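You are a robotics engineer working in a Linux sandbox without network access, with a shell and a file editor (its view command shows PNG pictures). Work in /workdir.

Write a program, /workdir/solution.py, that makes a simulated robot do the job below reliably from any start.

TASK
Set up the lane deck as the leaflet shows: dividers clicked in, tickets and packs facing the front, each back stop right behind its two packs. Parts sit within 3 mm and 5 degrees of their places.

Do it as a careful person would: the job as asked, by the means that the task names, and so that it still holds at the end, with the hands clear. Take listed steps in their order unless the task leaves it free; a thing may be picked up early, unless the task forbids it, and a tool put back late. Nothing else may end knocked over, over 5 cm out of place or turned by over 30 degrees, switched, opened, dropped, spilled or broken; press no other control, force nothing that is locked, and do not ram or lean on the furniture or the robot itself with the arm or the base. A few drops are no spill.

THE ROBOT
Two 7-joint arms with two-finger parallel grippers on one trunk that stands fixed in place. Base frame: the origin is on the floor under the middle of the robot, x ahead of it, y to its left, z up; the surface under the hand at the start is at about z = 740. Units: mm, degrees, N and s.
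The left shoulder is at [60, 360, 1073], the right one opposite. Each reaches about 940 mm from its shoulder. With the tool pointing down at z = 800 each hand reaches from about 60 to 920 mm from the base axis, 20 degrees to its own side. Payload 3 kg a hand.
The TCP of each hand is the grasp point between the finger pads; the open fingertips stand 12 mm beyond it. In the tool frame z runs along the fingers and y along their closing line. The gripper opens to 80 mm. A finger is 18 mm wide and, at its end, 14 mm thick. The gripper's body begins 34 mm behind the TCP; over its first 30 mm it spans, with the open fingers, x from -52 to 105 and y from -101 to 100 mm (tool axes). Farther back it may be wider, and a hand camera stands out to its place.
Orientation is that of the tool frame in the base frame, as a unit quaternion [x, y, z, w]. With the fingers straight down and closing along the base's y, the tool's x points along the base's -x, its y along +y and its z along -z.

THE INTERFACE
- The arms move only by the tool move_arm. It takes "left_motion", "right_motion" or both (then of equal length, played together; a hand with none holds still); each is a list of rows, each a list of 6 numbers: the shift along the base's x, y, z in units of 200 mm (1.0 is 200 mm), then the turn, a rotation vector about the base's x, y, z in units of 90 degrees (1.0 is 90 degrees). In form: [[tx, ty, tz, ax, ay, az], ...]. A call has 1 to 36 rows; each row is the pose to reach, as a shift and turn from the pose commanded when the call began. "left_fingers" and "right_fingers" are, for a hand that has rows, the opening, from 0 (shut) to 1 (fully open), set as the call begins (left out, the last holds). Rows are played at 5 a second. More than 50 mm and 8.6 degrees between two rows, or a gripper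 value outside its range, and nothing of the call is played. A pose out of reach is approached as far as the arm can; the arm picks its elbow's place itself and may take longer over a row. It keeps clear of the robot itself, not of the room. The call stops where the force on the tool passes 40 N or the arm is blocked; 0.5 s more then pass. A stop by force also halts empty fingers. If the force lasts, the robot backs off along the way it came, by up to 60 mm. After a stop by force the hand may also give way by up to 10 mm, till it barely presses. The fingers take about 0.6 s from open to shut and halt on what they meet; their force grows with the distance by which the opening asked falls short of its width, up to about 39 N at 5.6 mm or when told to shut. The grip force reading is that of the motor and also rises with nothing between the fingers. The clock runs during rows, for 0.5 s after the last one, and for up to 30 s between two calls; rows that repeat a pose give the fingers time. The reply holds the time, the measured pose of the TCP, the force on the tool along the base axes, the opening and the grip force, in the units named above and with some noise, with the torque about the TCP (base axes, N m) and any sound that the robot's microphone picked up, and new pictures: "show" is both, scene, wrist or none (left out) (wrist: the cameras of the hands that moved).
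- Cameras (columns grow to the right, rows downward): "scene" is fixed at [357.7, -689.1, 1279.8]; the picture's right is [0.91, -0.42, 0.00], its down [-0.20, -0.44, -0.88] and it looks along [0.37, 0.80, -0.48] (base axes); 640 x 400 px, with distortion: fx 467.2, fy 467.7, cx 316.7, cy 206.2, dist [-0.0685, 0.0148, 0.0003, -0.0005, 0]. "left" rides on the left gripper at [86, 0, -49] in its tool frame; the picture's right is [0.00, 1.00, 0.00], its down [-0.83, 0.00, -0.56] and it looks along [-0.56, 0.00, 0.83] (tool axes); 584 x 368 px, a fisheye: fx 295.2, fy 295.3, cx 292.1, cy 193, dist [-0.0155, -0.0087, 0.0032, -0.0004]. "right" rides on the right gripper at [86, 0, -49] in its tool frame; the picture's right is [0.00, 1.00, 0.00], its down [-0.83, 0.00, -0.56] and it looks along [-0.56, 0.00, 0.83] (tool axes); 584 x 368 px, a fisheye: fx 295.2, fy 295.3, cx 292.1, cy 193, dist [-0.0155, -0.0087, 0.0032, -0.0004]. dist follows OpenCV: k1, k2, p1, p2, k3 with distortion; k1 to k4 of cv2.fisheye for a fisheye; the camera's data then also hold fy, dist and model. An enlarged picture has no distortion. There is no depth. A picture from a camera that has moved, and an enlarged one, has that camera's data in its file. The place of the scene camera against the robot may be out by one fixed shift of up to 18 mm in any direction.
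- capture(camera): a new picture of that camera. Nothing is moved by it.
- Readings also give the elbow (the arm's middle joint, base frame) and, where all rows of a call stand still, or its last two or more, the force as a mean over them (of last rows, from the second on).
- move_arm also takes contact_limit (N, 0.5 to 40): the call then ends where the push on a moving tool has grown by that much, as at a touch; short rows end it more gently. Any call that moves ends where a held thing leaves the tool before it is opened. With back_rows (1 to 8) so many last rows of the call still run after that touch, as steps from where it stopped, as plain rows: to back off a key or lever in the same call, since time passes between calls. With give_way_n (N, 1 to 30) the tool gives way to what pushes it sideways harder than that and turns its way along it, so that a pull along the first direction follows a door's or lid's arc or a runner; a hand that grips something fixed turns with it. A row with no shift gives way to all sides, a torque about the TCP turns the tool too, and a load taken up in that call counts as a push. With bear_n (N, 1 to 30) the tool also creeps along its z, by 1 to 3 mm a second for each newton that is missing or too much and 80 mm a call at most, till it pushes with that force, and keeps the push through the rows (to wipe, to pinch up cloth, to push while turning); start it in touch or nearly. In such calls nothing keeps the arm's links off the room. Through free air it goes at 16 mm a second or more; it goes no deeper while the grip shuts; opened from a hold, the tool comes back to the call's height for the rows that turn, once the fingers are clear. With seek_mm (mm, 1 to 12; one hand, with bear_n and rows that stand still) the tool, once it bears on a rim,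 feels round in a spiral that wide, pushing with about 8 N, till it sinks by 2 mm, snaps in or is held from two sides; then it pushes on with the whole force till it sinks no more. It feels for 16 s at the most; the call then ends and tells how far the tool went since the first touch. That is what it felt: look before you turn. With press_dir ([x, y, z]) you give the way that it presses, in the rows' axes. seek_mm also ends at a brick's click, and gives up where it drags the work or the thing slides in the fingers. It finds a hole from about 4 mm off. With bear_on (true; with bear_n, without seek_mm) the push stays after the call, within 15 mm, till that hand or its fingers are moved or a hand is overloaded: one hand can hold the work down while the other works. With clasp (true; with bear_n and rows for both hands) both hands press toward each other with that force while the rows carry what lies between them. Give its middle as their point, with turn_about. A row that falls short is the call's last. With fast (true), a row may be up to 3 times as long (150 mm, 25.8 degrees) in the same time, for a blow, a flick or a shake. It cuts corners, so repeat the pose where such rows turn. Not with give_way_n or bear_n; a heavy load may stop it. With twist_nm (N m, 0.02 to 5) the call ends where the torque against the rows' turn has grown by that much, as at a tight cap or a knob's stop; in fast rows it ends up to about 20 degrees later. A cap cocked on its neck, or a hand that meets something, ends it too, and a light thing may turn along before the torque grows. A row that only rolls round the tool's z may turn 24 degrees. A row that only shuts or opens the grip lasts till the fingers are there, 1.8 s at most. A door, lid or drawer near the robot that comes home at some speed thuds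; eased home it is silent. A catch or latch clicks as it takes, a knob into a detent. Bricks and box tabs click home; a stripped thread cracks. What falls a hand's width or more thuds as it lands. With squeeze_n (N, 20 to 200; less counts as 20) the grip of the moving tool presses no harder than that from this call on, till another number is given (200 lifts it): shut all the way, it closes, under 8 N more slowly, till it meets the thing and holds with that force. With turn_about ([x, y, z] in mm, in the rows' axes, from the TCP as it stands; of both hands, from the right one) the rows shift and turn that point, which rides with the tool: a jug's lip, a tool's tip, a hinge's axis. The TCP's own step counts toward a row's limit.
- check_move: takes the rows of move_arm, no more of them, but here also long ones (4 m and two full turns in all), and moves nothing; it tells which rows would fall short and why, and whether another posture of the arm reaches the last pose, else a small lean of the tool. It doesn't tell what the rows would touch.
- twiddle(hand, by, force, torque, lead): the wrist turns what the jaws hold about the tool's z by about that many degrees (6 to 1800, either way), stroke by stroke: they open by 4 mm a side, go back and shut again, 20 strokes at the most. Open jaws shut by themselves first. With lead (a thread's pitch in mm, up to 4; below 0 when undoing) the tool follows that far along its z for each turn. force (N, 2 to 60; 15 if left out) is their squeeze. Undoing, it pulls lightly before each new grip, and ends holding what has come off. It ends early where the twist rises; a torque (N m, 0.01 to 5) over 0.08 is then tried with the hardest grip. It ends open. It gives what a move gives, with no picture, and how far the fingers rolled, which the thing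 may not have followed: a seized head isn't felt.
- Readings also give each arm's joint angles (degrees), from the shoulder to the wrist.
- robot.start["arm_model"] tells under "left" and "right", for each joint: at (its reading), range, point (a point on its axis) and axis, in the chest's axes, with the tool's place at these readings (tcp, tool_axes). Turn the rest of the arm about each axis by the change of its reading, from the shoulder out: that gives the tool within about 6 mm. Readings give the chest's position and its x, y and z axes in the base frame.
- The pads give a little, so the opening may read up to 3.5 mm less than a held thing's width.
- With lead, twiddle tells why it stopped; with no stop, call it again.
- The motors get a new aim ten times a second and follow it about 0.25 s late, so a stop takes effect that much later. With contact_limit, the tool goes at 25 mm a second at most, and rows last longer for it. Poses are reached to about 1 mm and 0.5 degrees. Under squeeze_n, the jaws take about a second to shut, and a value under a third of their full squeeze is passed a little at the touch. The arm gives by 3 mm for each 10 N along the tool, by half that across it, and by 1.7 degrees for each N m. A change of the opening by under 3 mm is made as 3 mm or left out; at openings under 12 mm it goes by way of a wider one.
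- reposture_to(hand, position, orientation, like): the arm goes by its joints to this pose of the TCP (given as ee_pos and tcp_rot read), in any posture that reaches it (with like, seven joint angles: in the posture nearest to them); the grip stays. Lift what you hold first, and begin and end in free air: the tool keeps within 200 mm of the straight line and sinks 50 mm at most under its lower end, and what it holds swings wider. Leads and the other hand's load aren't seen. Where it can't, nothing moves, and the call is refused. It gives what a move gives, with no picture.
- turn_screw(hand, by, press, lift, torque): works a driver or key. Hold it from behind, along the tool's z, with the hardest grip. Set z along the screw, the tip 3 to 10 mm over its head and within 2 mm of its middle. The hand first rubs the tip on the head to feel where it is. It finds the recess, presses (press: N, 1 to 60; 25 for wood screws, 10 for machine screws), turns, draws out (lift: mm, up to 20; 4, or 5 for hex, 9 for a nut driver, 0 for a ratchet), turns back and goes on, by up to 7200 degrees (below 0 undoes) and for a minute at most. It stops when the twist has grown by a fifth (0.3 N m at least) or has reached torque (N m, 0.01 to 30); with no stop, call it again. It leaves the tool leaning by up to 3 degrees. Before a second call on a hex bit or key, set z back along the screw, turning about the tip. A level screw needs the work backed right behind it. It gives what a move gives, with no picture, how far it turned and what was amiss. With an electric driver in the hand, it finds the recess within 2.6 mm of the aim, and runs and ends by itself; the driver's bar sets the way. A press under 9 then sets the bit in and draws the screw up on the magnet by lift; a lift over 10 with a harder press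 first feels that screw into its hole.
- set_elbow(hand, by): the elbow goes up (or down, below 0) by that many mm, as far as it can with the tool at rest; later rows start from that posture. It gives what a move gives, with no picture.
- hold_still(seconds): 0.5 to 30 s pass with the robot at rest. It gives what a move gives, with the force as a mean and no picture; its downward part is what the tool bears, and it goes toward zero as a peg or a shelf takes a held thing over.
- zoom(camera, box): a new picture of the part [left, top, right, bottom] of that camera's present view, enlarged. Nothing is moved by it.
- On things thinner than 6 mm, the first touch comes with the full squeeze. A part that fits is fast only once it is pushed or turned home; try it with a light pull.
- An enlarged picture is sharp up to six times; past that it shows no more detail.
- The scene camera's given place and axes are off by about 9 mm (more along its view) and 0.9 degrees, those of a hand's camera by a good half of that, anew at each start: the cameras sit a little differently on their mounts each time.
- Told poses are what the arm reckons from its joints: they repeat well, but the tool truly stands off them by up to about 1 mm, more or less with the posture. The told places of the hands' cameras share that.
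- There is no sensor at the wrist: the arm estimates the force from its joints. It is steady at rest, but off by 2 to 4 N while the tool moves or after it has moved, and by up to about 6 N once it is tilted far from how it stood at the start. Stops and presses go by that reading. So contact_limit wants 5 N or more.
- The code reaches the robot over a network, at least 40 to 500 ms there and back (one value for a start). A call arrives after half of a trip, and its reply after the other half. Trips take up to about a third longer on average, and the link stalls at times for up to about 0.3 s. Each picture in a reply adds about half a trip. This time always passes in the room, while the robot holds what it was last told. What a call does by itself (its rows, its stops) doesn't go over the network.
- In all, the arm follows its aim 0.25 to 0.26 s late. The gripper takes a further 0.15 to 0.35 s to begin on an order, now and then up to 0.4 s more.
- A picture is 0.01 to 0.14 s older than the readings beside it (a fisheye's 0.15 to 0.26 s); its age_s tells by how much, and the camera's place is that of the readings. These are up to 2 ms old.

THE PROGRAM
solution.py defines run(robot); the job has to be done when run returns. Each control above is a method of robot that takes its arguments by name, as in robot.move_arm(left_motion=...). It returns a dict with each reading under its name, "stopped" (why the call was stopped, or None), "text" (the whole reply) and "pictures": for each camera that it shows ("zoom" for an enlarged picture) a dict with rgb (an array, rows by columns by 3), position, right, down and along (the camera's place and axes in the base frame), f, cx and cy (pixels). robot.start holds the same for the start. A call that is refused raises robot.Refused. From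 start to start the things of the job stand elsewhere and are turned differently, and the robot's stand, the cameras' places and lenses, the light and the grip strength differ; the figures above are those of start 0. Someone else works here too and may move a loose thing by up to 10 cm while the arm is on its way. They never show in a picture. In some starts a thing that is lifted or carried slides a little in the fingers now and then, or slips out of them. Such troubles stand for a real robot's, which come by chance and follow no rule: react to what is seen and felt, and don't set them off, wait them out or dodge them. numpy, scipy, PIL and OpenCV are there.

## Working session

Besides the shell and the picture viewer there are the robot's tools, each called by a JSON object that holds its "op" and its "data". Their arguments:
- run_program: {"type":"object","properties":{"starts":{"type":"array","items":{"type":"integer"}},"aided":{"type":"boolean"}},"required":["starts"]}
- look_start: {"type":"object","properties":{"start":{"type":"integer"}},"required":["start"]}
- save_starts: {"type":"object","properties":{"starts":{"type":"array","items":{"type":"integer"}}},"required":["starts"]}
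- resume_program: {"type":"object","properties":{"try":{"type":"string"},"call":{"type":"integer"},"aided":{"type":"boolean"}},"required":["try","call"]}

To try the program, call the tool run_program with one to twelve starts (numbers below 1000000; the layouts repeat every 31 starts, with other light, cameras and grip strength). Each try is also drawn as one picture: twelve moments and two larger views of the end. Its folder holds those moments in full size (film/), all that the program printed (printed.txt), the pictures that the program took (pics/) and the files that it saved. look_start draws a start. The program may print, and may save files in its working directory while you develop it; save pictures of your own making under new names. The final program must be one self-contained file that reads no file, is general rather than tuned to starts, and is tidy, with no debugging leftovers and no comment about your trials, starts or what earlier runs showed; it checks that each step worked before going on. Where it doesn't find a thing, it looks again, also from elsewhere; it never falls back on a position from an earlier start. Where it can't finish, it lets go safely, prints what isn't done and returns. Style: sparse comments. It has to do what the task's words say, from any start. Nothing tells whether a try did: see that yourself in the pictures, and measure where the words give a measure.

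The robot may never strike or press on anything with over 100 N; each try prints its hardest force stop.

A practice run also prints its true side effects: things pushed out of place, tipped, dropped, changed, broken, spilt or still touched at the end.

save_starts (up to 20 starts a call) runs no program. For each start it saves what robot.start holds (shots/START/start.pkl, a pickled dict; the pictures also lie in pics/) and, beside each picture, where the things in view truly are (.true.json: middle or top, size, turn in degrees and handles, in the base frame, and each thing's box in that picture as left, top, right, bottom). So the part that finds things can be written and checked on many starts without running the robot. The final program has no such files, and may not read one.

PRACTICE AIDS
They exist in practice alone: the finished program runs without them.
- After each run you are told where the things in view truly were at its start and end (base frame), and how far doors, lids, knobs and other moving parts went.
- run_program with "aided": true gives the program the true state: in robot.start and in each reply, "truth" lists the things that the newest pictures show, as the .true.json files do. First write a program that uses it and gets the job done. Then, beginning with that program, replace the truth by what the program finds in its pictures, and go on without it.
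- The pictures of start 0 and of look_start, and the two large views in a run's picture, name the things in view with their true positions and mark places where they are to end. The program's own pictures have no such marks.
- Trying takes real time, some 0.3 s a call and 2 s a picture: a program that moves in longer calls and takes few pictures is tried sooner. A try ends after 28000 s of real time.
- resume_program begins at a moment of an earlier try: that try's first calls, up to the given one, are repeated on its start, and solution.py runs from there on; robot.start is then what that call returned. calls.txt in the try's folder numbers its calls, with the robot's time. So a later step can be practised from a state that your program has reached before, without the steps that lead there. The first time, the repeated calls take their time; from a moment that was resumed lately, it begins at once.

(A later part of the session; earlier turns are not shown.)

```bash
cd /workdir && cat src/c_hand.py src/d_grips.py src/e_bench.py
```

```text
# ---------------------------------------------------------------- hands

UPPER_ARM, LOWER_ARM, ELBOW_KINK, WRIST_OFFSET, WRIST_BACK = 326.6, 392.8, 12.1, 88.0, 207.0
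FOREARM = Shape(box((-55, 55), (-55, 55), (-55, 400)), step=25.0)


def forearm(wrist, elbow):
    along = unit(elbow - wrist)
    return FOREARM, frame(wrist, along, unit(np.cross(along, [0.1, 1, 0])))


class Posture:
    """How an arm stands at a tool pose, with its elbow up.

    spare: how far it stays short of its full stretch. swivel, bend, roll: the wrist's three joints,
    the last from the middle of its range. margin: the least leeway in any of these.
    """

    def __init__(self, shoulder, T):
        z, flange = T[:3, 2], carry(T, [0, 0, -WRIST_BACK])
        way = flange - shoulder
        self.spare = UPPER_ARM + LOWER_ARM - np.hypot(np.linalg.norm(way - way @ z * z) - WRIST_OFFSET, way @ z)
        out = unit(way - way @ z * z)
        for _ in range(3):
            way = flange - WRIST_OFFSET * out - shoulder
            span, side = np.linalg.norm(way), unit(np.cross(Z, way))
            dip = np.arccos(np.clip((span ** 2 + LOWER_ARM ** 2 - UPPER_ARM ** 2) / (2 * span * LOWER_ARM), -1, 1))
            line, along = (np.cos(a) * way / span + np.sin(a) * np.cross(side, way / span)
                           for a in (dip, dip + np.radians(ELBOW_KINK)))
            out = unit(along - along @ z * z)
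        self.forearm = forearm(flange, shoulder + way - LOWER_ARM * line)
        hinge = np.cross(out, z)
        self.swivel = heading([hinge @ side, np.cross(side, hinge) @ along])
        self.bend = np.degrees(np.arccos(along @ z))
        self.roll = wrap(heading([-T[:3, 0] @ out, -T[:3, 0] @ hinge]) + 45.0 * np.sign(shoulder[1]))
        self.margin = min(self.spare - 10.0, 158.0 - abs(self.roll), 2.0 * (self.bend - 10.0), 125.0 - abs(self.swivel))


class Hand:
    """One arm with its gripper and camera. held: what it holds, with its pose in the tool frame."""

    def __init__(self, robot, side):
        self.robot, self.side = robot, side
        self.sign = 1.0 if side == "left" else -1.0
        self.snapped = False
        self.read(robot.start)
        self.optics = robot.start["pictures"][side]
        self.mount = inv(self.pose) @ told_pose(self.optics)
        self.skew = np.zeros(6)
        self.shoulder = np.add(robot.start["chest position"], robot.start["arm_model"][side]["point"][0])
        self.home = tool((410, 470 * self.sign, 1050), -30 * self.sign)
        self.other = self.held = self.width = None

    def read(self, reply):
        self.reply = reply
        self.pose = shift(*reply[self.side + "_ee_pos"])
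        self.pose[:3, :3] = Rotation.from_quat(reply[self.side + "_tcp_rot"]).as_matrix()
        self.gap, self.joints = reply[self.side + "_finger_gap"], reply[self.side + "_joint angles"]
        self.force = reply[self.side + "_contact_force"]
        self.snapped |= "snap" in str(reply.get("heard"))

    @property
    def load(self):
        return self.held and self.held.moved(self.pose @ self.held.pose)

    @property
    def grip(self):
        return Grip(inv(self.held.pose), self.width)

    @property
    def solid(self):
        return gripper(round(self.gap)), self.pose

    @property
    def arm(self):
        return [self.solid, forearm(carry(self.pose, [0, 0, -WRIST_BACK]), np.array(self.reply[self.side + "_elbow"]))]

    def posture(self, T):
        return Posture(self.shoulder, T)

    def spare(self, T):
        return self.posture(T).spare

    def strain(self, *poses):
        """A penalty for poses near the arm's limits or far on the other arm's side; infinite beyond the limits."""
        arms = [self.posture(T) for T in poses]
        if min(arm.margin for arm in arms) <= 0:
            return np.inf
        across = max(0.0, -self.sign * poses[0][1, 3] - 170.0) / 20.0
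        return across + max(max(0.0, 15.0 - arm.margin) / 8.0 + (abs(arm.roll) / 130.0) ** 3 for arm in arms)

    def path(self, start, goal, step):
        """Poses along a straight line; the tool turns the way round that the wrist allows."""
        a, b = (heading([T[1, 1] - T[0, 0], -T[1, 0] - T[0, 1]]) for T in (start, goal))
        b = wrap(b, a + self.posture(goal).roll - self.posture(start).roll)
        lean_a, lean_b = rotvec(start @ inv(tool(0 * X, a))), rotvec(goal @ inv(tool(0 * X, b)))
        way = goal[:3, 3] - start[:3, 3]
        n = int(max(1, np.ceil(np.linalg.norm(way) / step),
                    np.ceil((abs(b - a) + np.linalg.norm(lean_b - lean_a)) / min(8.0, step / 3))))
        return [shift(*start[:3, 3] + s * way) @ turn(*lean_a + s * (lean_b - lean_a)) @ tool(0 * X, a + s * (b - a))
                for s in (np.r_[0.4 / n, np.arange(1, n) / n, 1 - 0.4 / n, 1.0] if n > 1 else [1.0])]

    def play(self, poses, opening=None, **options):
        """One call of move_arm; gives the reason why it stopped, if it did."""
        options[self.side + "_motion"] = [np.r_[(T[:3, 3] - self.pose[:3, 3]) / 200.0,
                                                rotvec(T @ inv(self.pose)) / 90.0].tolist() for T in poses]
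        if opening is not None:
            options[self.side + "_fingers"] = float(np.clip(opening / 80.0, 0.0, 1.0))
        self.read(self.robot.move_arm(**options))
        if self.held and ("left the tool" in (self.reply["stopped"] or "") or not self.grips(self.width)):
            lost, self.held = self.load, None
            raise Trouble(f"the {lost} slipped out of the {self.side} hand", lost.middle)
        return self.reply["stopped"]

    def move(self, *goals, step=40.0, **options):
        poses = []
        for goal in goals:
            poses += self.path(poses[-1] if poses else self.pose, goal, step) + [goal]
        while poses:
            n = 1
            while n < min(36, len(poses)) and apart(self.pose, poses[n])[1] < 130.0:
                n += 1
            stopped = self.play(poses[:n], **options)
            if stopped or apart(self.pose, poses[n - 1])[0] > 25.0:
                return stopped or "fell short"
            poses = poses[n:] and self.path(self.pose, poses[n], step) + poses[n + 1:]
        return None

    def lift_elbow(self):
        """The elbow sags sideways as the arm moves about; raising it keeps the shoulder off its limits."""
        before = np.inf
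        while 15.0 < abs(self.joints[2]) < before - 5.0:
            before = abs(self.joints[2])
            self.read(self.robot.set_elbow(hand=self.side, by=300))

    @property
    def wound(self):
        return abs(self.joints[2]) > 70.0 or abs(self.joints[4]) > 140.0 or self.joints[5] < 0.0

    def unwind(self):
        """Takes the hand up and home, with the arm in its usual posture."""
        self.move(at_height(self.pose, max(self.pose[2, 3], TABLE_Z + 270.0)), step=28.0)
        if self.pose[2, 3] > TABLE_Z + 230.0:
            self.read(self.robot.reposture_to(hand=self.side, position=self.home[:3, 3].tolist(),
                                              orientation=Rotation.from_matrix(self.home[:3, :3]).as_quat().tolist(),
                                              like=self.robot.start[self.side + "_joint angles"]))

    def creep(self, *goals, limit=8.0):
        """A slow move that ends at a touch; gives by how much it stayed short."""
        self.move(*goals, step=5.0, contact_limit=limit)
        return apart(self.pose, goals[-1])[0]

    def grips(self, width):
        return max(1.0, width - 4.5) < self.gap < width + 3.0

    def open(self, opening):
        self.held = None
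        for _ in range(3):
            if abs(self.gap - opening) > 2.0:
                self.play([self.pose] * 3, opening=opening, squeeze_n=200)

    def shut(self, squeeze):
        """Gives False if a stop by force halted the fingers."""
        if self.play([self.pose] * 6, opening=0.0, squeeze_n=squeeze):
            return False
        for _ in range(3):
            before = self.gap
            self.play([self.pose])
            if before - self.gap < 0.4:
                break
        return True

    def viewpoint(self, target, distance, yaw, slant):
        """Tool pose whose camera faces the target, slant degrees off the vertical."""
        along = (tool((0, 0, 0), 0.0) @ self.mount)[:3, 2]
        T = tool((0, 0, 0), yaw, np.degrees(np.arctan2(along[0], -along[2])) - slant)
        camera = T @ self.mount
        return shift(*(np.asarray(target) - distance * camera[:3, 2] - camera[:3, 3])) @ T

    def look(self, points=None):
        """A whole picture, or an enlarged one that takes in the given points."""
        if points is None:
            picture = self.robot.capture(camera=self.side)["pictures"][self.side]
        else:
            height, width = self.optics["rgb"].shape[:2]
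            uv = lens(self.optics, carry(inv(self.pose @ self.mount @ twist(self.skew)), points))
            low = np.clip(uv.min(0) - 6, 0, [width - 40, height - 40])
            high = np.clip(uv.max(0) + 6, low + 40, [width, height])
            picture = self.robot.zoom(camera=self.side, box=[int(v) for v in (*low, *high)])["pictures"]["zoom"]
        return View(picture, self, [self.solid, self.other.solid])


# ---------------------------------------------------------------- grips

class Grip:
    """A tool pose in a thing's frame, the width between the pads, and a penalty for awkwardness."""

    def __init__(self, pose, width, cost=0.0):
        self.pose, self.width, self.cost = pose, width, cost
        self.release = min(80, max(15, width + 7))
        self.openings = sorted({min(80, width + 28), min(80, width + 16), self.release}, reverse=True)


def grips(*rows):
    """Rows: closing line, width, where the fingers enter, their way in, depth, leans, penalty. All are mirrored."""
    found = {}
    for closing, width, entry, way, depth, leans, cost in rows:
        for mirror, sign, side, lean in product(box((1, -1), (1, -1), (1,)), (1, -1), (1, -1), leans):
            way_in = carry(turn(*(side * lean * closing)), way * mirror)
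            T = frame(entry * mirror + depth * way_in, way_in, sign * closing)
            found[tuple(T.round(2).ravel())] = Grip(T, width, cost + lean / 12.0)
    return sorted(found.values(), key=lambda grip: grip.cost)


LEANS = (0, 15, 30)
GRIPS = {
    DIVIDER: grips((Y, 3, (0, 0, 52), -Z, 11, LEANS, 0), (Y, 3, (26, 0, 52), -Z, 11, LEANS, 2),
                   (Y, 3, (58, 0, 26), -X, 11, LEANS, 4), (Z, 52, (28, 0, 26), Y, 0, LEANS, 3),
                   (Z, 52, (0, 0, 26), Y, 0, LEANS, 6)),
    FENCE: grips((Y, 4, (0, 0, 40), -Z, 9, LEANS, 0), (Y, 4, (18, 0, 40), -Z, 9, LEANS, 2),
                 (Y, 4, (36, 0, 20), -X, 9, LEANS, 4), (Y, 4, (0, 0, 0), Z, 9, LEANS, 4),
                 (Z, 40, (22, 0, 20), Y, 0, LEANS, 3), (Z, 40, (0, 0, 20), Y, 0, LEANS, 6),
                 (X, 72, (0, 0, 12), Y, 0, LEANS, 5), (X, 72, (0, 0, 28), Y, 0, LEANS, 6)),
    STOP: grips((Y, 3, (0, 0, 84), -Z, 2.5, LEANS, 0), (X, 46, (0, 0, 84), -Z, 11, (10, 20, 28, 35), 3),
                (Y, 3, (23, 0, 45), -X, 9, LEANS, 4), (Y, 3, (0, 0, 0), Z, 12, LEANS, 4),
                (X, 46, (0, 0, 24), Y, 0, LEANS, 3), (X, 46, (0, 0, 42), Y, 0, LEANS, 5),
                (X, 46, (0, 0, 60), Y, 0, LEANS, 6)),
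    PACK: grips((Y, 26, (0, 0, 56), -Z, 9, LEANS, 0), (Y, 26, (16, 0, 56), -Z, 9, LEANS, 2),
                (X, 72, (0, 0, 56), -Z, 12, (*LEANS, 45), 4), (Y, 26, (36, 0, 28), -X, 9, LEANS, 4),
                (Y, 26, (0, 0, 0), Z, 9, LEANS, 4), (Z, 56, (14, -13, 28), Y, 10, LEANS, 3),
                (X, 72, (0, -13, 22), Y, 10, LEANS, 5), (Z, 56, (36, 0, 28), -X, 9, LEANS, 6),
                (Y, 26, (0, 0, 56), -Z, -2, LEANS, 7), (X, 72, (0, 0, 56), -Z, -2, LEANS, 8),
                (X, 72, (0, 0, 0), Z, -2, LEANS, 8), (Y, 26, (36, 0, 28), -X, -2, LEANS, 8),
                (Z, 56, (36, 0, 28), -X, -2, LEANS, 8))}
PAD = np.mgrid[-8.5:9, 0:1, -6.5:TIP].reshape(3, -1).T
BACK_OFF = 70.0


def lowest(solid):
    return carry(solid[1], solid[0].corners)[:, 2].min()


def highest(solid):
    return carry(solid[1], solid[0].corners)[:, 2].max()


def stands(kind, grip):
    """Whether a thing held so can be set down upright on the table."""
    return 0 in kind.rests and grip.pose[2, 2] < -0.65 and lowest((gripper(grip.release), grip.pose)) > 4.0


def room_between(giving, taking):
    """The least room between two hands on one thing, from the one's coming to the other's leaving."""
    if giving.pose[:3, 2] @ taking.pose[:3, 2] > 0.35:
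        return 0.0
    one, other = gripper(giving.release), gripper(taking.openings[1])
    room = 10.0
    for a, b in ((0, 0), (0, -20), (-20, 0), (0, -45), (-45, 0)):
        if room > 0:
            room = clearance((one, giving.pose @ shift(z=a)), [(other, taking.pose @ shift(z=b))], room)
    return room


def meeting(giver, giving, taking):
    """The penalty, and the pose of a thing, for two grips on it to form a V in front of the robot."""
    left, right = (giving.pose, taking.pose)[::int(giver.sign)]
    across = unit((right - left)[:3, 2])
    up = 0.02 * left[:3, 0] - (left + right)[:3, 2]
    vee = inv(frame((left + right)[:3, 3] / 2, unit(up - up @ across * across), across))
    options = []
    for yaw in (0, -20, 20, -40, 40):
        pose = shift(490, 0, 840) @ turn(z=yaw) @ vee
        strain = sum(hand.strain(pose @ grip.pose, shift(z=60) @ pose @ grip.pose @ shift(z=-100))
                     for hand, grip in ((giver, giving), (giver.other, taking)))
        options.append((abs(yaw) / 40 + strain, pose))
    return min(options, key=lambda entry: entry[0])


# ---------------------------------------------------------------- the bench

def lane_places(kind, x, z):
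    return [Thing(kind, "white" if kind is STOP else colour, shift(x, y, z) @ turn(z=-90))
            for colour, y in reversed(LANES.items())]


# The leaflet's steps; poses in the deck's frame.
STEPS = [[Thing(DIVIDER, "blue", shift(0, y, -10)) for y in GROOVES], lane_places(FENCE, FENCE_X, -10),
         lane_places(PACK, PACK_X[0], 0), lane_places(PACK, PACK_X[1], 0), lane_places(STOP, STOP_X, -10)]
PLACES = [place for step in STEPS for place in step]
# One sample of each sort of part.
SORTS = list({place.sort: place for place in PLACES}.values())
# The wall, and the other kit with its leaflet.
KEEP_OUT = [(Shape(points, step=150.0), np.eye(4)) for points in (
    box((1075, 1100), (-800, 1200), (740, 1600)), box((300, 1075), (640, 1200), (740, 820)),
    box((760, 1075), (620, 1200), (740, 1020)))]
TIGHT = (1.5, 1.5, 0.01, 0.01, 0.01, 1.5)
NEAR = (3.0, 3.0, 0.01, 0.01, 0.01, 3.0)
SLIDES = (0, -12, 12, -24, 24, -36, 36)


class Bench:
    """What is known to be where."""

    def __init__(self, hands=()):
        self.deck = self.rack = self.leaflet = None
        self.things, self.hands = [], hands

    def solids(self, without=None, form="bulk"):
        things = [thing for thing in (*self.things, self.rack, self.leaflet) if thing and thing is not without]
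        return [getattr(thing, form) for thing in things] + [(DECK, self.deck)] * (self.deck is not None)

    def screens(self, without=None):
        """What may hide a thing from a camera."""
        return self.solids(without, "solid")

    def target(self, place):
        return place.moved(self.deck @ place.pose)

    def stock(self, sample):
        return [thing for thing in self.things if thing.sort == sample.sort]

    def missing(self, sample):
        known = self.things + [hand.held for hand in self.hands if hand.held]
        return sum(place.sort == sample.sort for place in PLACES) - sum(thing.sort == sample.sort for thing in known)

    def offset(self, thing, place):
        """A thing's shift from a place along the deck's axes, and its turn from it."""
        target = self.target(place)
        angle = min(apart(way.pose, target.pose)[1] for way in thing.ways())
        return (thing.middle - target.middle) @ self.deck[:3, :3], angle

    def seated(self, place):
        return any(thing.place is place for thing in self.things)

    def blocked(self, landing):
        return clearance(landing.bulk, [thing.solid for thing in self.things if not thing.place]) < -1.0

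    def racked(self):
        return [thing for thing in self.things if self.rack and thing.upright
                and RACK.shape.depth(carry(inv(self.rack.pose) @ thing.pose, [(0, 0, 2)]))[0] < 0]

    def rides(self, thing):
        x, y, z = carry(inv(self.deck), thing.middle)
        return abs(x) < 75 and abs(y) < 136 and z > 0

    def move_deck(self, pose):
        for thing in filter(self.rides, self.things):
            thing.pose = pose @ inv(self.deck) @ thing.pose
        self.deck = pose

    def track_deck(self, views, covers=(), spans=(0, 20)):
        """Brings the deck's pose up to date, and the views into line with it."""
        anchors = [thing.place for thing in self.things if thing.place in STEPS[0]]
        for span in spans:
            guess = self.deck
            if span:
                screens = [*covers, *(thing.solid for thing in self.things)] * (span < 40)
                guess = spot(views, guess, RIMS, (span, span), np.linspace(-span, span, 11) / 5, screens)[0]
            riders = [thing.moved(guess @ inv(self.deck) @ thing.pose if self.rides(thing) else thing.pose).solid
                      for thing in self.things if thing.place not in anchors]
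            pose, share = register(views, guess, (3.0, 2.0, 1.2), [*covers, *riders], anchors)
            if share > 0.55:
                return self.move_deck(pose)
            for view in views:
                view.nudge = np.zeros(6)
        raise Trouble("the deck does not show where it was", self.deck[:3, 3])

    def track_rack(self, views):
        """Brings the rack's pose up to date, with the parts that stand in it."""
        seen = self.match(self.rack, views, LEVEL, (12, 8, 5, 3, 2))
        if seen:
            self.move_rack(seen.pose)

    def move_rack(self, pose):
        for thing in self.racked():
            thing.pose = pose @ inv(self.rack.pose) @ thing.pose
        self.rack.pose = pose

    def find_leaflet(self, views):
        guess = spot(views, shift(870, -150, TABLE_Z) @ turn(z=-90), LEAFLET_EDGE, (260, 130), np.arange(-24, 25, 2))[0]
        self.leaflet = fit(Thing(LEAFLET, None, guess), views, LEVEL, (14, 8, 4))[0]

    def match(self, thing, views, freedom=TIGHT, reaches=(6, 4, 2), slides=(0,), fitter=fit):
        """A thing as the views show it, if they show it about where it is thought to be."""
        screens = self.screens(thing)
        guesses = [thing.moved(thing.pose @ shift(x)) for x in slides]
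        if thing.kind is STOP and thing.upright:
            guesses += [thing.moved(thing.stood().pose @ turn(x=lean)) for lean in (0, -2, 2, -4, 4)]
        seen, support = best_fit(fitter, guesses, views, freedom, reaches, screens)
        body = filled(seen, views, screens)
        least = 0.35 if thing.kind is PACK and body > 0.7 else 0.5
        return seen if support > least and body > 0.3 else None

    def confirm(self, thing, *args):
        seen = self.match(thing, *args)
        if seen:
            thing.pose, thing.odds = seen.pose, seen.odds
        return bool(seen)

    def borne_out(self, thing, views):
        screens = self.screens(thing)
        views = best_views(thing, [view for view in views if len(outline(view, thing, screens)) > 20])
        if thing.clicked or len(views) < 2 or not thing.place and self.confirm(thing, views, LEVEL):
            return True
        return sum(bool(self.match(thing, [view])) for view in views) >= (1 if thing.place else 0.6 * len(views))

    def find_rack(self, hull):
        def parts(rack):
            return [Thing(FENCE if x < 0 else STOP, None, rack.pose @ shift(x, y, z)) for x, y, z in RACK_SLOTS]

        tried, before = [], self.rack
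        for guess in hull.guesses(Thing(RACK, "wood", None), self.things, TABLE_Z, 5) + [before] * bool(before):
            for rack in guess.flips()[:2]:
                views = best_views(rack, hull.views)
                for reaches in ((16,), (10,), (5, 3)):
                    rack, support = fit(rack, views, LEVEL, reaches, [part.solid for part in parts(rack)])
                hint = sum(filled(Thing(FENCE, colour, part.pose), views, ())
                           for part in parts(rack)[:3] for colour in LANES)
                if support > 0.5:
                    tried.append((support + hint + 0.3 * bool(before and apart(rack.pose, before.pose)[1] < 60),
                                  rack, views))
        if tried:
            _, self.rack, views = max(tried, key=lambda entry: entry[0])
            slots = [part for part in parts(self.rack) if not any(overlap(part, thing) for thing in self.things)]
            for slot in slots:
                screens = self.screens() + [part.solid for part in slots if part is not slot]
                options = []
                for sample in SORTS:
                    if sample.kind is slot.kind and self.missing(sample) > 0:
                        thing, support = fit(sample.moved(slot.pose), views, TIGHT, (3, 2), screens)
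                        options.append((support * filled(thing, views, screens), thing))
                support, thing = max(options, key=lambda entry: entry[0], default=(0.0, None))
                if support > (0.5 if slot.kind is STOP else 0.25):
                    self.things.append(fit_any_way(thing, views, TIGHT, (4, 2), screens)[0])

    def take_stock(self, views, low, high, leaning, border=0.0):
        """Within an area, forgets the things that the views don't bear out and seeks all that are missing.

        The search takes in a border, so that what lies across the area's edge is not forced into it.
        """
        def within(thing):
            return np.all((low < thing.middle[:2]) & (thing.middle[:2] < high))

        gone = []
        for thing in list(self.things):
            if within(thing) and not self.borne_out(thing, views):
                self.things.remove(thing)
                gone.append(thing)
        for thing in map(self.target, PLACES if leaning else ()):
            if self.missing(thing) > 0 and not any(overlap(thing, other) for other in self.things):
                there = self.confirm(thing, views, TIGHT, (6, 4, 2), (0,), fit_any_way)
                (self.things if there else gone).append(thing)
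        hull = Hull(views, (*np.subtract(low, border), TABLE_Z + 2), (*np.add(high, border), TABLE_Z + 125),
                    self.leaflet)
        if any(self.missing(sample) for sample in SORTS if sample.kind in (FENCE, STOP)):
            self.find_rack(hull)
        floors = (TABLE_Z, TABLE_Z + RACK.height, self.deck[2, 3], None) if leaning else (TABLE_Z,)
        for sample in SORTS:
            fixed = [solid for solid in self.screens() if solid[0] in (DECK, RACK.shape, LEAFLET.shape)]
            hints = [thing for thing in gone if thing.sort == sample.sort]
            found = hull.seek(sample, self.things, fixed, self.missing(sample), floors, hints)
            self.things += filter(within, found)

    def room(self, T, opening, solids, held=None, enough=30.0):
        room = clearance((gripper(round(opening)), T), solids, enough)
        return clearance((held.kind.bulk, T @ held.pose), solids, room) if held else room

    def surroundings(self, thing):
        """The solids that a thing may lie on, and those that stand round it."""
        beneath, around = [TABLE], list(KEEP_OUT)
        for solid, exact in zip(self.solids(thing), self.screens(thing)):
            if np.linalg.norm(solid[1][:3, 3] - thing.middle) < solid[0].radius + 300.0:
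                solid = exact if thing.pose[2, 2] < 0.99 else solid
                (beneath if highest(solid) < thing.middle[2] + 3.0 else around).append(solid)
        return beneath, around

    def reach_for(self, thing, grip):
        """The tool pose that takes a resting thing, and the grip that results.

        The closing line is made level if it nearly is, and the fingertips stay out of what lies beneath.
        """
        T = thing.stood().pose @ grip.pose
        if abs(T[2, 1]) < 0.18:
            closing = unit(T[:3, 1] * [1, 1, 0])
            T = frame(T[:3, 3], unit(np.cross(T[:3, 0], closing)), closing)
        back, beneath = 0.0, self.surroundings(thing)[0]
        for _ in range(0 if thing.upright else 3):
            back += clearance((gripper(grip.release), T @ shift(z=-back)), beneath, 0.0) / T[2, 2]
        taken = grip.pose @ shift(z=-back)
        covered = (thing.kind.bulk.depth(carry(taken, PAD)) < -0.75).sum()
        return T @ shift(z=-back), Grip(taken, grip.width, grip.cost + (40.0 / covered if covered > 6 else 50.0))

    def pick_cost(self, hand, thing, T, grip):
        """The penalty for taking a thing at this tool pose, and the widest opening that has room."""
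        cost = hand.strain(T, T @ shift(z=-BACK_OFF), shift(z=45) @ T) + grip.cost
        beneath, around = self.surroundings(thing)
        if cost < 50 and self.room(T, max(0, grip.width - 3), around, enough=1.0) > 0.0:
            for number, opening in enumerate(grip.openings):
                room = self.room(T, opening, around, enough=8.0)
                if room > 1.0 and self.room(T, opening, beneath, enough=0.0) > -1.5:
                    for U in (T @ shift(z=-25), T @ shift(z=-BACK_OFF), shift(z=45) @ T):
                        room = self.room(U, opening, around, enough=room)
                    if room > (3.0 if opening > grip.release else 1.0):
                        return cost + 0.5 * number + (8.0 - room) / 3.0, opening
        return np.inf, None

    def slides(self, thing):
        """The level shifts that a thing has room for, each with whether it then still lies on its support."""
        beneath, around = self.surroundings(thing)
        under = [solid for solid in beneath[1:] if clearance(thing.bulk, [solid]) < 2.5]
        around += [solid for solid in beneath[1:] if highest(solid) > lowest(thing.bulk) + 6.0]
        behind_rail = self.rides(thing) and carry(inv(self.deck), thing.middle)[0] > -55.0
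        around += [(RAIL, self.deck @ shift(z=14))] * bool(behind_rail)
        leeway = min(clearance(thing.bulk, around) - 1.0, 0.0)
        for way in (turn(z=heading(self.deck[:, 0]) + angle)[:3, 0] for angle in range(0, 360, 30)):
            for length in range(5, 141, 5):
                moved = thing.moved(shift(*length * way) @ thing.pose)
                if clearance(moved.bulk, around) < leeway or moved.middle[0] < 400.0:
                    break
                foot = [[*moved.middle[:2], lowest(thing.bulk) - 6.0]]
                if length % 25 == 0:
                    yield length * way, not under or any(s.depth(carry(inv(T), foot))[0] < -4.0 for s, T in under)

    def put_cost(self, hand, thing, grip):
        """The penalty for setting a thing down at its pose with this grip."""
        T = thing.pose @ grip.pose
        cost = hand.strain(T, shift(z=75) @ T) if T[2, 2] < -0.65 else np.inf
        if cost < np.inf:
            solids = self.solids() + KEEP_OUT + [TABLE]
            if min(self.room(U, grip.release, solids, enough=2.0)
                   for U in (T, shift(z=20) @ T, T @ shift(z=-25))) < 0.4:
                return np.inf
        return cost
```

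```bash
cd /workdir && sed -n 1,360p src/f_job.py
```

```text
# ---------------------------------------------------------------- the job

# Yaw, slant and distance of the left hand's views; the right hand's are mirrored.
DECK_VIEWS = ((-90, 34, 290), (-135, 40, 300), (45, 34, 290), (0, 50, 260), (0, 15, 300))
ROUND_VIEWS = ((0, 18, 400), (-45, 42, 420), (-95, 36, 400))
CLOSE_VIEWS = ((40, 35, 300), (-15, 12, 300), (-20, 45, 300), (-80, 40, 300), (-140, 30, 300))
FRONT_VIEWS = ((-40, 42, 290),)
IN_HAND = (6.0, 0.35, 6.0, 0.35, 8.0, 0.25)
SETTLED = (2.0, 2.0, 1.5, 2.0, 2.0, 2.0)
HIGH, LOW = 68.0, 9.0
ROOM, VIEW_SLACK, PUSH_ROOM, LANE_PLAY = 20.0, 70.0, 23.0, 2.3


class Job:
    def __init__(self, robot):
        self.hands = left, right = Hand(robot, "left"), Hand(robot, "right")
        left.other, right.other = right, left
        self.robot, self.bench = robot, Bench(self.hands)
        self.shunned, self.tries, self.drawn = Counter(), Counter(), np.zeros(3)

    # ---- getting about

    def route(self, hand, goal, opening):
        """Waypoints to a goal that keep clear of everything known, or None."""
        bench, other = self.bench, hand.other
        solids, arm = bench.solids() + KEEP_OUT + [TABLE], other.arm + [other.load.bulk] if other.held else other.arm

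        def leeway(T):
            posture = hand.posture(T)
            return np.array([bench.room(T, opening, solids, hand.held, ROOM),
                             bench.room(T, opening, arm, hand.held, ROOM + 15.0) - 15.0,
                             clearance(posture.forearm, arm + [bench.leaflet.solid], ROOM),
                             min(posture.margin, 0.0) + ROOM])

        def free(start, end, least=ROOM):
            poses = hand.path(start, end, 24.0)
            return all(np.all(leeway(T) > least - 1.5) for T in poses[::4] + poses)

        def exits(T, least):
            ways = [0 * Z] + [length * unit(way) for length in (40, 90, 150, 230) for way in (
                Z, -T[:3, 2], Z - X, -X, hand.sign * Y, hand.sign * Y + Z, hand.sign * Y - X)]
            clear = (shift(*way) @ T for way in ways if leeway(shift(*way) @ T).min() > ROOM - 1.5)
            return [U for U in clear if free(T, U, least)]

        start = hand.pose
        first, last = leeway(start) - [0, 3, 6, 8], leeway(goal) - [0, 3, 6, 8]
        if last[0] < 0.5 or last[1:3].min() < (-15.0 if other.held else 5.0):
            return None
        if min(first[0], last[0]) >= ROOM and free(start, goal):
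            return [goal]
        routes = [[a, b, goal] for a, b in product(exits(start, first), exits(goal, last))]
        routes.sort(key=lambda route: sum(np.linalg.norm((b - a)[:3, 3]) for a, b in zip([start] + route, route)))
        for a, b, _ in routes[:150] + routes[150::5]:
            if free(a, b):
                return [T for T, end in ((a, start), (b, goal)) if apart(T, end)[0] > 1.0] + [goal]
        return None

    def travel(self, hand, goal, opening=None, slack=5.0):
        if max(apart(hand.pose, goal)) < 0.8 and (opening is None or abs(opening - hand.gap) < 2.0):
            return
        if hand.wound:
            hand.unwind()
        width = max(hand.gap, opening or 0.0)
        route = self.route(hand, goal, width)
        if not route and not hand.other.held and goal is not hand.home:
            self.retire(hand.other)
            route = self.route(hand, goal, width)
        if not route:
            raise Trouble(f"the {hand.side} hand finds no free way")
        hand.move(*route, step=28.0 if hand.held else 42.0, opening=opening)
        if hand.reply["stopped"]:
            raise Trouble(f"the {hand.side} hand met something on its way", hand.pose[:3, 3])
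        if max(apart(hand.pose, goal)) > slack:
            near = hand.pose[:3, 3] if np.linalg.norm(hand.force) > 8.0 else None
            hand.unwind()
            raise Trouble(f"the {hand.side} hand did not get there", near)
        hand.lift_elbow()

    def retire(self, hand):
        if apart(hand.pose, hand.home)[0] > 20.0:
            self.travel(hand, hand.home)

    def nearer(self, point):
        """The empty hand that is nearer to a point."""
        return min(self.hands, key=lambda hand: (bool(hand.held), np.linalg.norm(hand.shoulder - point)))

    def face(self, hand, thing, busy=(), sides=(-1, 1)):
        """Takes a camera to where it sees a side of a thing well (-1: its front).

        busy: the other hand's tool poses to come.
        """
        busy = [solid for T in busy for solid in ((gripper(round(hand.other.gap)), T), hand.other.posture(T).forearm)]
        screens = self.bench.screens(thing) + busy
        solids = self.bench.solids() + KEEP_OUT + [TABLE]
        points = carry(thing.pose, thing.kind.shape.point[::3])
        stations = product((240, 310, 370, 460), range(0, 360, 15), (25, 45, 60))
        rated = []
        for T in [hand.pose] + [hand.viewpoint(thing.middle, *station) for station in stations]:
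            camera = T @ hand.mount
            sight = carry(inv(camera), thing.middle)
            aside = hand.sign * (T[1, 3] - thing.middle[1]) > 90.0 or not busy
            if aside and unit(sight)[2] > 0.95 and hand.posture(T).margin > 18.0:
                square = min(np.multiply(sides, unit(camera[:3, 3] - thing.middle) @ thing.pose[:3, 1]).max(), 0.7)
                shown = 1.0 - hidden(camera[:3, 3], points, screens).mean()
                cost = max(sight[2], 4 * sight[2] - 1140) / 1500 + np.dot(apart(hand.pose, T), (1 / 4000, 1 / 1500))
                rated.append((shown * (0.4 + square) - cost, T))
        for _, T in sorted(rated, key=lambda entry: -entry[0]):
            if self.bench.room(T, 80, solids) > 25.0 and self.bench.room(T, 80, busy, enough=50.0) > 45.0 \
                    and clearance(hand.posture(T).forearm, busy) > 25.0 and (not busy or self.route(hand, T, 80)):
                return self.travel(hand, T, 80, VIEW_SLACK)
        return self.retire(hand)

    # ---- looking

    def tour(self, hand, target, stations, points=None):
        views = []
        for yaw, slant, distance in stations:
            T = hand.viewpoint(target, distance, yaw * hand.sign, slant)
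            if not hand.held and hand.strain(T) < 3.0 and self.bench.room(T, 80, self.bench.solids() + KEEP_OUT) > 20.0:
                self.travel(hand, T, 80, VIEW_SLACK)
                views.append(hand.look(points))
        return views

    def begin(self, attempt):
        """Finds the deck and the leaflet, and works out how the cameras sit on their mounts."""
        bench, views = self.bench, []
        for hand in self.hands:
            if attempt == 0:
                views.append(View(self.robot.start["pictures"][hand.side], hand, [hand.solid]))
            else:
                self.retire(hand.other)
                views += self.tour(hand, (640, 150 * (attempt % 3) * hand.sign, 760), ROUND_VIEWS[:2])
        bench.find_leaflet(views)
        level = shift(640, 0, TABLE_Z + DECK_HEIGHT)
        deck, match = max((spot([view], level, RIMS, (180, 260), range(-21, 22, 3), rises=(-12, 0, 12))
                           for view in views), key=lambda entry: entry[1], default=(level, 0.0))
        if match < 0.4:
            raise Trouble("the deck is not to be seen")
        bench.deck, views = at_height(deck, level[2, 3]), []
        for hand in self.hands:
            self.retire(hand.other)
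            views += self.tour(hand, bench.deck[:3, 3], DECK_VIEWS,
                               carry(bench.deck, box((-95, 85), (-155, 155), (0,))))
        bench.deck = calibrate(views, bench.deck)
        self.survey()

    def survey(self, leaning=False):
        views = []
        for hand in self.hands:
            self.retire(hand.other)
            views += self.tour(hand, (690, self.bench.deck[1, 3] + 260 * hand.sign, 760), ROUND_VIEWS)
        self.bench.track_deck(views, spans=(0, 20, 120))
        if not self.bench.things:
            self.bench.find_leaflet(views)
        self.bench.take_stock(views, (360, -600), (1010, 620), leaning)

    def search(self, point):
        """Looks round a point from all sides, and over the whole bench if anything is still missing."""
        hand, point = self.nearer(point), np.r_[point[:2], TABLE_Z + 30]
        self.retire(hand.other)
        views = self.tour(hand, point, CLOSE_VIEWS)
        if len(views) > 1:
            if np.linalg.norm(point - self.bench.deck[:3, 3]) < 150.0:
                self.bench.track_deck(views, spans=(0, 20, 120))
            self.bench.take_stock(views, point[:2] - 190, point[:2] + 190, leaning=True, border=32.0)
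        if any(self.bench.missing(sample) for sample in SORTS):
            self.survey(leaning=True)

    def examine(self, thing):
        """Makes sure of where a loose thing is and which way round; gives the view of it."""
        hand = self.nearer(thing.middle)
        self.face(hand, thing)
        view = hand.look(thing.corners(20))
        if not self.bench.confirm(thing, [view], NEAR, (6, 4, 2), SLIDES, fit_any_way):
            self.bench.things.remove(thing)
            raise Trouble(f"the {thing} is not where it was", thing.middle)
        return view

    def inspect(self, hand, views, turned=False):
        """Measures how a thing sits in the hand."""
        screens = self.bench.screens()
        slips = [shift(x) for x in SLIDES[:5]] + [turn(y=angle) for angle in (-15, 15, -30, 30, -45, 45, -60, 60)]
        guesses = [hand.held.moved(hand.pose @ slip @ hand.held.clamped().pose) for slip in slips + [shift(z=10)]]
        load, support = best_fit(fit_any_way if turned else fit, guesses, views, IN_HAND, (9, 6, 3, 1.5),
                                 screens, hand.pose)
        if support < 0.35:
            raise Trouble(f"the {load} does not show well in the hand")
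        # A pack's outline is too rough to tell of a slight turn.
        if load.kind is PACK and apart(load.pose, guesses[0].pose)[1] < 3.5:
            level = guesses[0].moved(shift(*load.middle - guesses[0].middle) @ guesses[0].pose)
            load.pose = fit(level, views, (*IN_HAND[:3], 0.35, 0.35, 0.25), (3, 1.5), screens, hand.pose)[0].pose
        hand.held = load.moved(inv(hand.pose) @ load.pose)

    # ---- planning

    def landing(self, place):
        """Where a thing is let go; a rear pack is set down farther back, to leave room for a finger."""
        rear = place in STEPS[3]
        return place.moved(self.bench.deck @ shift(x=PUSH_ROOM * rear) @ place.pose)

    def place_cost(self, hand, grip, place):
        return min(self.bench.put_cost(hand, way, grip) for way in self.landing(place).ways())

    def onward(self, hand, grip, place):
        """The penalty for what follows a grip, and the other hand's grip if the thing has to change hands."""
        cost = self.place_cost(hand, grip, place)
        if cost < np.inf:
            return cost, None
        if stands(place.kind, grip):
            return 10.0, None
        best = (40.0, None)
        for taking in GRIPS[place.kind]:
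            cost = 12.0 + taking.cost + self.shunned[hand.other, taking]
            if cost < best[0] and taking.width < 30.0:
                cost += min(self.place_cost(hand.other, taking, place), 8.0 if stands(place.kind, taking) else 16.0)
                room = room_between(grip, taking) if cost < best[0] else 0.0
                if room > 3.0:
                    cost += (10.0 - room) / 2.0 + meeting(hand, grip, taking)[0]
                    best = min(best, (cost, taking), key=lambda entry: entry[0])
        return best

    def plan(self, thing, place=None):
        """The cheapest way to take a thing, for a place if one is given: penalty, hand and grip."""
        options = []
        for grip in GRIPS[thing.kind]:
            if (thing.pose @ grip.pose)[2, 2] < -0.65:
                T, taken = self.bench.reach_for(thing, grip)
                options += [(hand.strain(T) + taken.cost + self.shunned[hand, grip], hand, grip, T, taken)
                            for hand in self.hands]
        best, tries = (np.inf, None, None), 0
        for least, hand, grip, T, taken in sorted(options, key=lambda entry: entry[0]):
            if least >= best[0] or tries > 24:
                break
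            cost = self.bench.pick_cost(hand, thing, T, taken)[0] + self.shunned[hand, grip]
            if cost < best[0]:
                cost, tries = cost + (self.onward(hand, taken, place)[0] if place else 0.0), tries + 1
                best = min(best, (cost, hand, grip), key=lambda entry: entry[0])
        return best

    # ---- handling

    def take(self, hand, thing, grip):
        if not (hand.shut(20 if thing.kind is PACK else 200) and hand.grips(grip.width)):
            hand.open(grip.openings[1])
            return False
        hand.held, hand.width = thing.moved(inv(grip.pose)), grip.width
        return True

    def grasp(self, hand, thing, grip, side_view):
        bench = self.bench
        self.shunned[hand, grip] += 2
        T, taken = bench.reach_for(thing, grip)
        self.travel(hand, T @ shift(z=-BACK_OFF), bench.pick_cost(hand, thing, T, taken)[1])
        view, supposed = hand.look(), thing.pose

        def unmoved(witness):
            before = witness.pose
            return bench.confirm(witness, [view], NEAR, (5, 3, 2), SLIDES) and apart(before, witness.pose)[0] < 5.0

        # A plate seen edge on is hard to make out; the rack that it stands in is not.
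        if thing in bench.racked() and unmoved(bench.rack) or unmoved(thing):
            bench.confirm(thing, [view, side_view], NEAR, (4, 2))
        elif thing.pose is supposed:
            bench.things.remove(thing)
            raise Trouble(f"the {thing} is not where it was", thing.middle)
        T, taken = bench.reach_for(thing, grip)
        if hand.creep(T @ shift(z=-BACK_OFF + 15), T) > 3.5 or not self.take(hand, thing, taken):
            hand.move(T @ shift(z=-BACK_OFF), step=12.0)
            raise Trouble(f"the {hand.side} hand missed the {thing}", thing.middle)
        bench.things.remove(thing)

    def pick(self, thing, place):
        view = self.examine(thing)
        _, hand, grip = self.plan(thing, place)
        if not hand:
            self.drag(thing)
            raise Trouble(f"the {thing} first had to be drawn clear", thing.middle)
        self.grasp(hand, thing, grip, view)
        hand.move(shift(z=15) @ hand.pose, step=5.0)
        hand.move(shift(z=30) @ hand.pose, step=12.0)
        return hand

    def drag_plan(self, thing):
        """How to draw a thing to where it can be gripped: a hand, its pose on the thing's top, and the shift."""
        bench = self.bench
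        around, start = bench.surroundings(thing)[1], thing.pose
        line = thing.middle + np.outer(np.arange(0.0, 70.0, 0.5), Z)
        top = line[(thing.kind.bulk.depth(carry(inv(start), line)) < 0).sum()]
        touches = [tool(top, yaw, pitch) @ shift(z=-TIP - 9.0 * np.tan(np.radians(abs(pitch))))
                   for pitch in (0, 20, -20) for yaw in range(0, 360, 20)]
        touches = sorted(((hand.strain(T, shift(z=BACK_OFF) @ T) + 30.0 * (1.0 + T[2, 2]), hand, T) for T in touches
                          if min(bench.room(shift(z=z) @ T, 0, around) for z in (0, 30, BACK_OFF)) > 3.0
                          for hand in self.hands), key=lambda entry: entry[0])
        options = []
        for way, supported in list(bench.slides(thing)):
            for cost, hand, T in touches:
                if cost + hand.strain(shift(*way) @ T) < 10.0 \
                        and min(bench.room(shift(*way * share) @ T, 0, around) for share in (1.0, 0.7, 0.35)) > 3.0:
                    thing.pose = shift(*way) @ start
                    cost += min(self.plan(thing)[0], 60.0) + np.linalg.norm(way) / 40.0 if supported else 40.0
                    thing.pose = start
                    options.append((cost + 10.0 * self.shunned[tuple(way.round())], hand, T, way))
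                    break
        return min(options, key=lambda entry: entry[0], default=None)

    def drag(self, thing):
        """Presses the shut fingertips on a thing and draws it along."""
        plan = self.drag_plan(thing)
        if not plan:
            raise Trouble(f"no hand can get at the {thing}", thing.middle)
        _, hand, T, way = plan
        self.shunned[tuple(way.round())] += 1
        self.travel(hand, shift(z=BACK_OFF) @ T, 0)
        if hand.creep(shift(z=20) @ T, shift(z=-5) @ T, limit=6.0) < 12.0:
            start = shift(z=-2) @ hand.pose
            hand.move(start, shift(*way) @ start, step=5.0)
            thing.pose = shift(*way) @ thing.pose
        hand.move(shift(z=BACK_OFF) @ hand.pose, step=12.0)

    def rack_way(self):
        """How to slide the rack: nearer while parts in it are out of reach, and back once none is."""
        bench, parts = self.bench, self.bench.racked()
        hand = self.nearer(bench.rack.middle)
        solids = [(DECK, bench.deck), bench.leaflet.solid]
        solids += [thing.bulk for thing in bench.things if thing not in parts]

        def spare(way):
            return min(max(hand.spare(shift(*way) @ part.pose @ grip.pose)
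                           for grip in GRIPS[part.kind] if grip.cost < 1.5) for part in parts)

        def free(way):
            return all(clearance((RACK.shape, shift(*way * share) @ bench.rack.pose), solids) > 6.0
                       for share in (0.5, 1))

        if np.linalg.norm(self.drawn) > 12.0:
            shares = (1.0, 0.8, 0.6) if len(parts) == 1 else (1.0,)
            return next((way for way in np.outer(shares, -self.drawn) if spare(way) > 14.0 and free(way)), None)
        if spare(np.zeros(3)) > 14.0:
            return None
        toward = heading(hand.shoulder - bench.rack.middle)
        ways = [carry(turn(z=toward + angle), (length, 0, 0))
                for length in range(20, 121, 10) for angle in (0, -25, 25, -50, 50)]
        return max(filter(free, ways), key=lambda way: min(spare(way), 25.0), default=None)

    def slide_rack(self, way):
        """Slides the rack over the table, holding it by the nearest part that stands in it."""
        bench, hand = self.bench, self.nearer(self.bench.rack.middle)
        thing = min(bench.racked(), key=lambda part: np.linalg.norm(part.middle - hand.shoulder))
        view = self.examine(thing)
        cost, grip = min(((bench.pick_cost(hand, thing, thing.pose @ grip.pose, grip)[0]
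                           + hand.strain(shift(*way) @ thing.pose @ grip.pose), grip)
                          for grip in GRIPS[thing.kind] if grip.cost < 3.0), key=lambda entry: entry[0])
        if cost == np.inf:
            raise Trouble("the rack is out of reach", thing.middle)
        self.grasp(hand, thing, grip, view)
        start = hand.pose
        hand.creep(shift(*way) @ start, limit=10.0)
        way = (hand.pose - start)[:3, 3] * [1, 1, 0]
```

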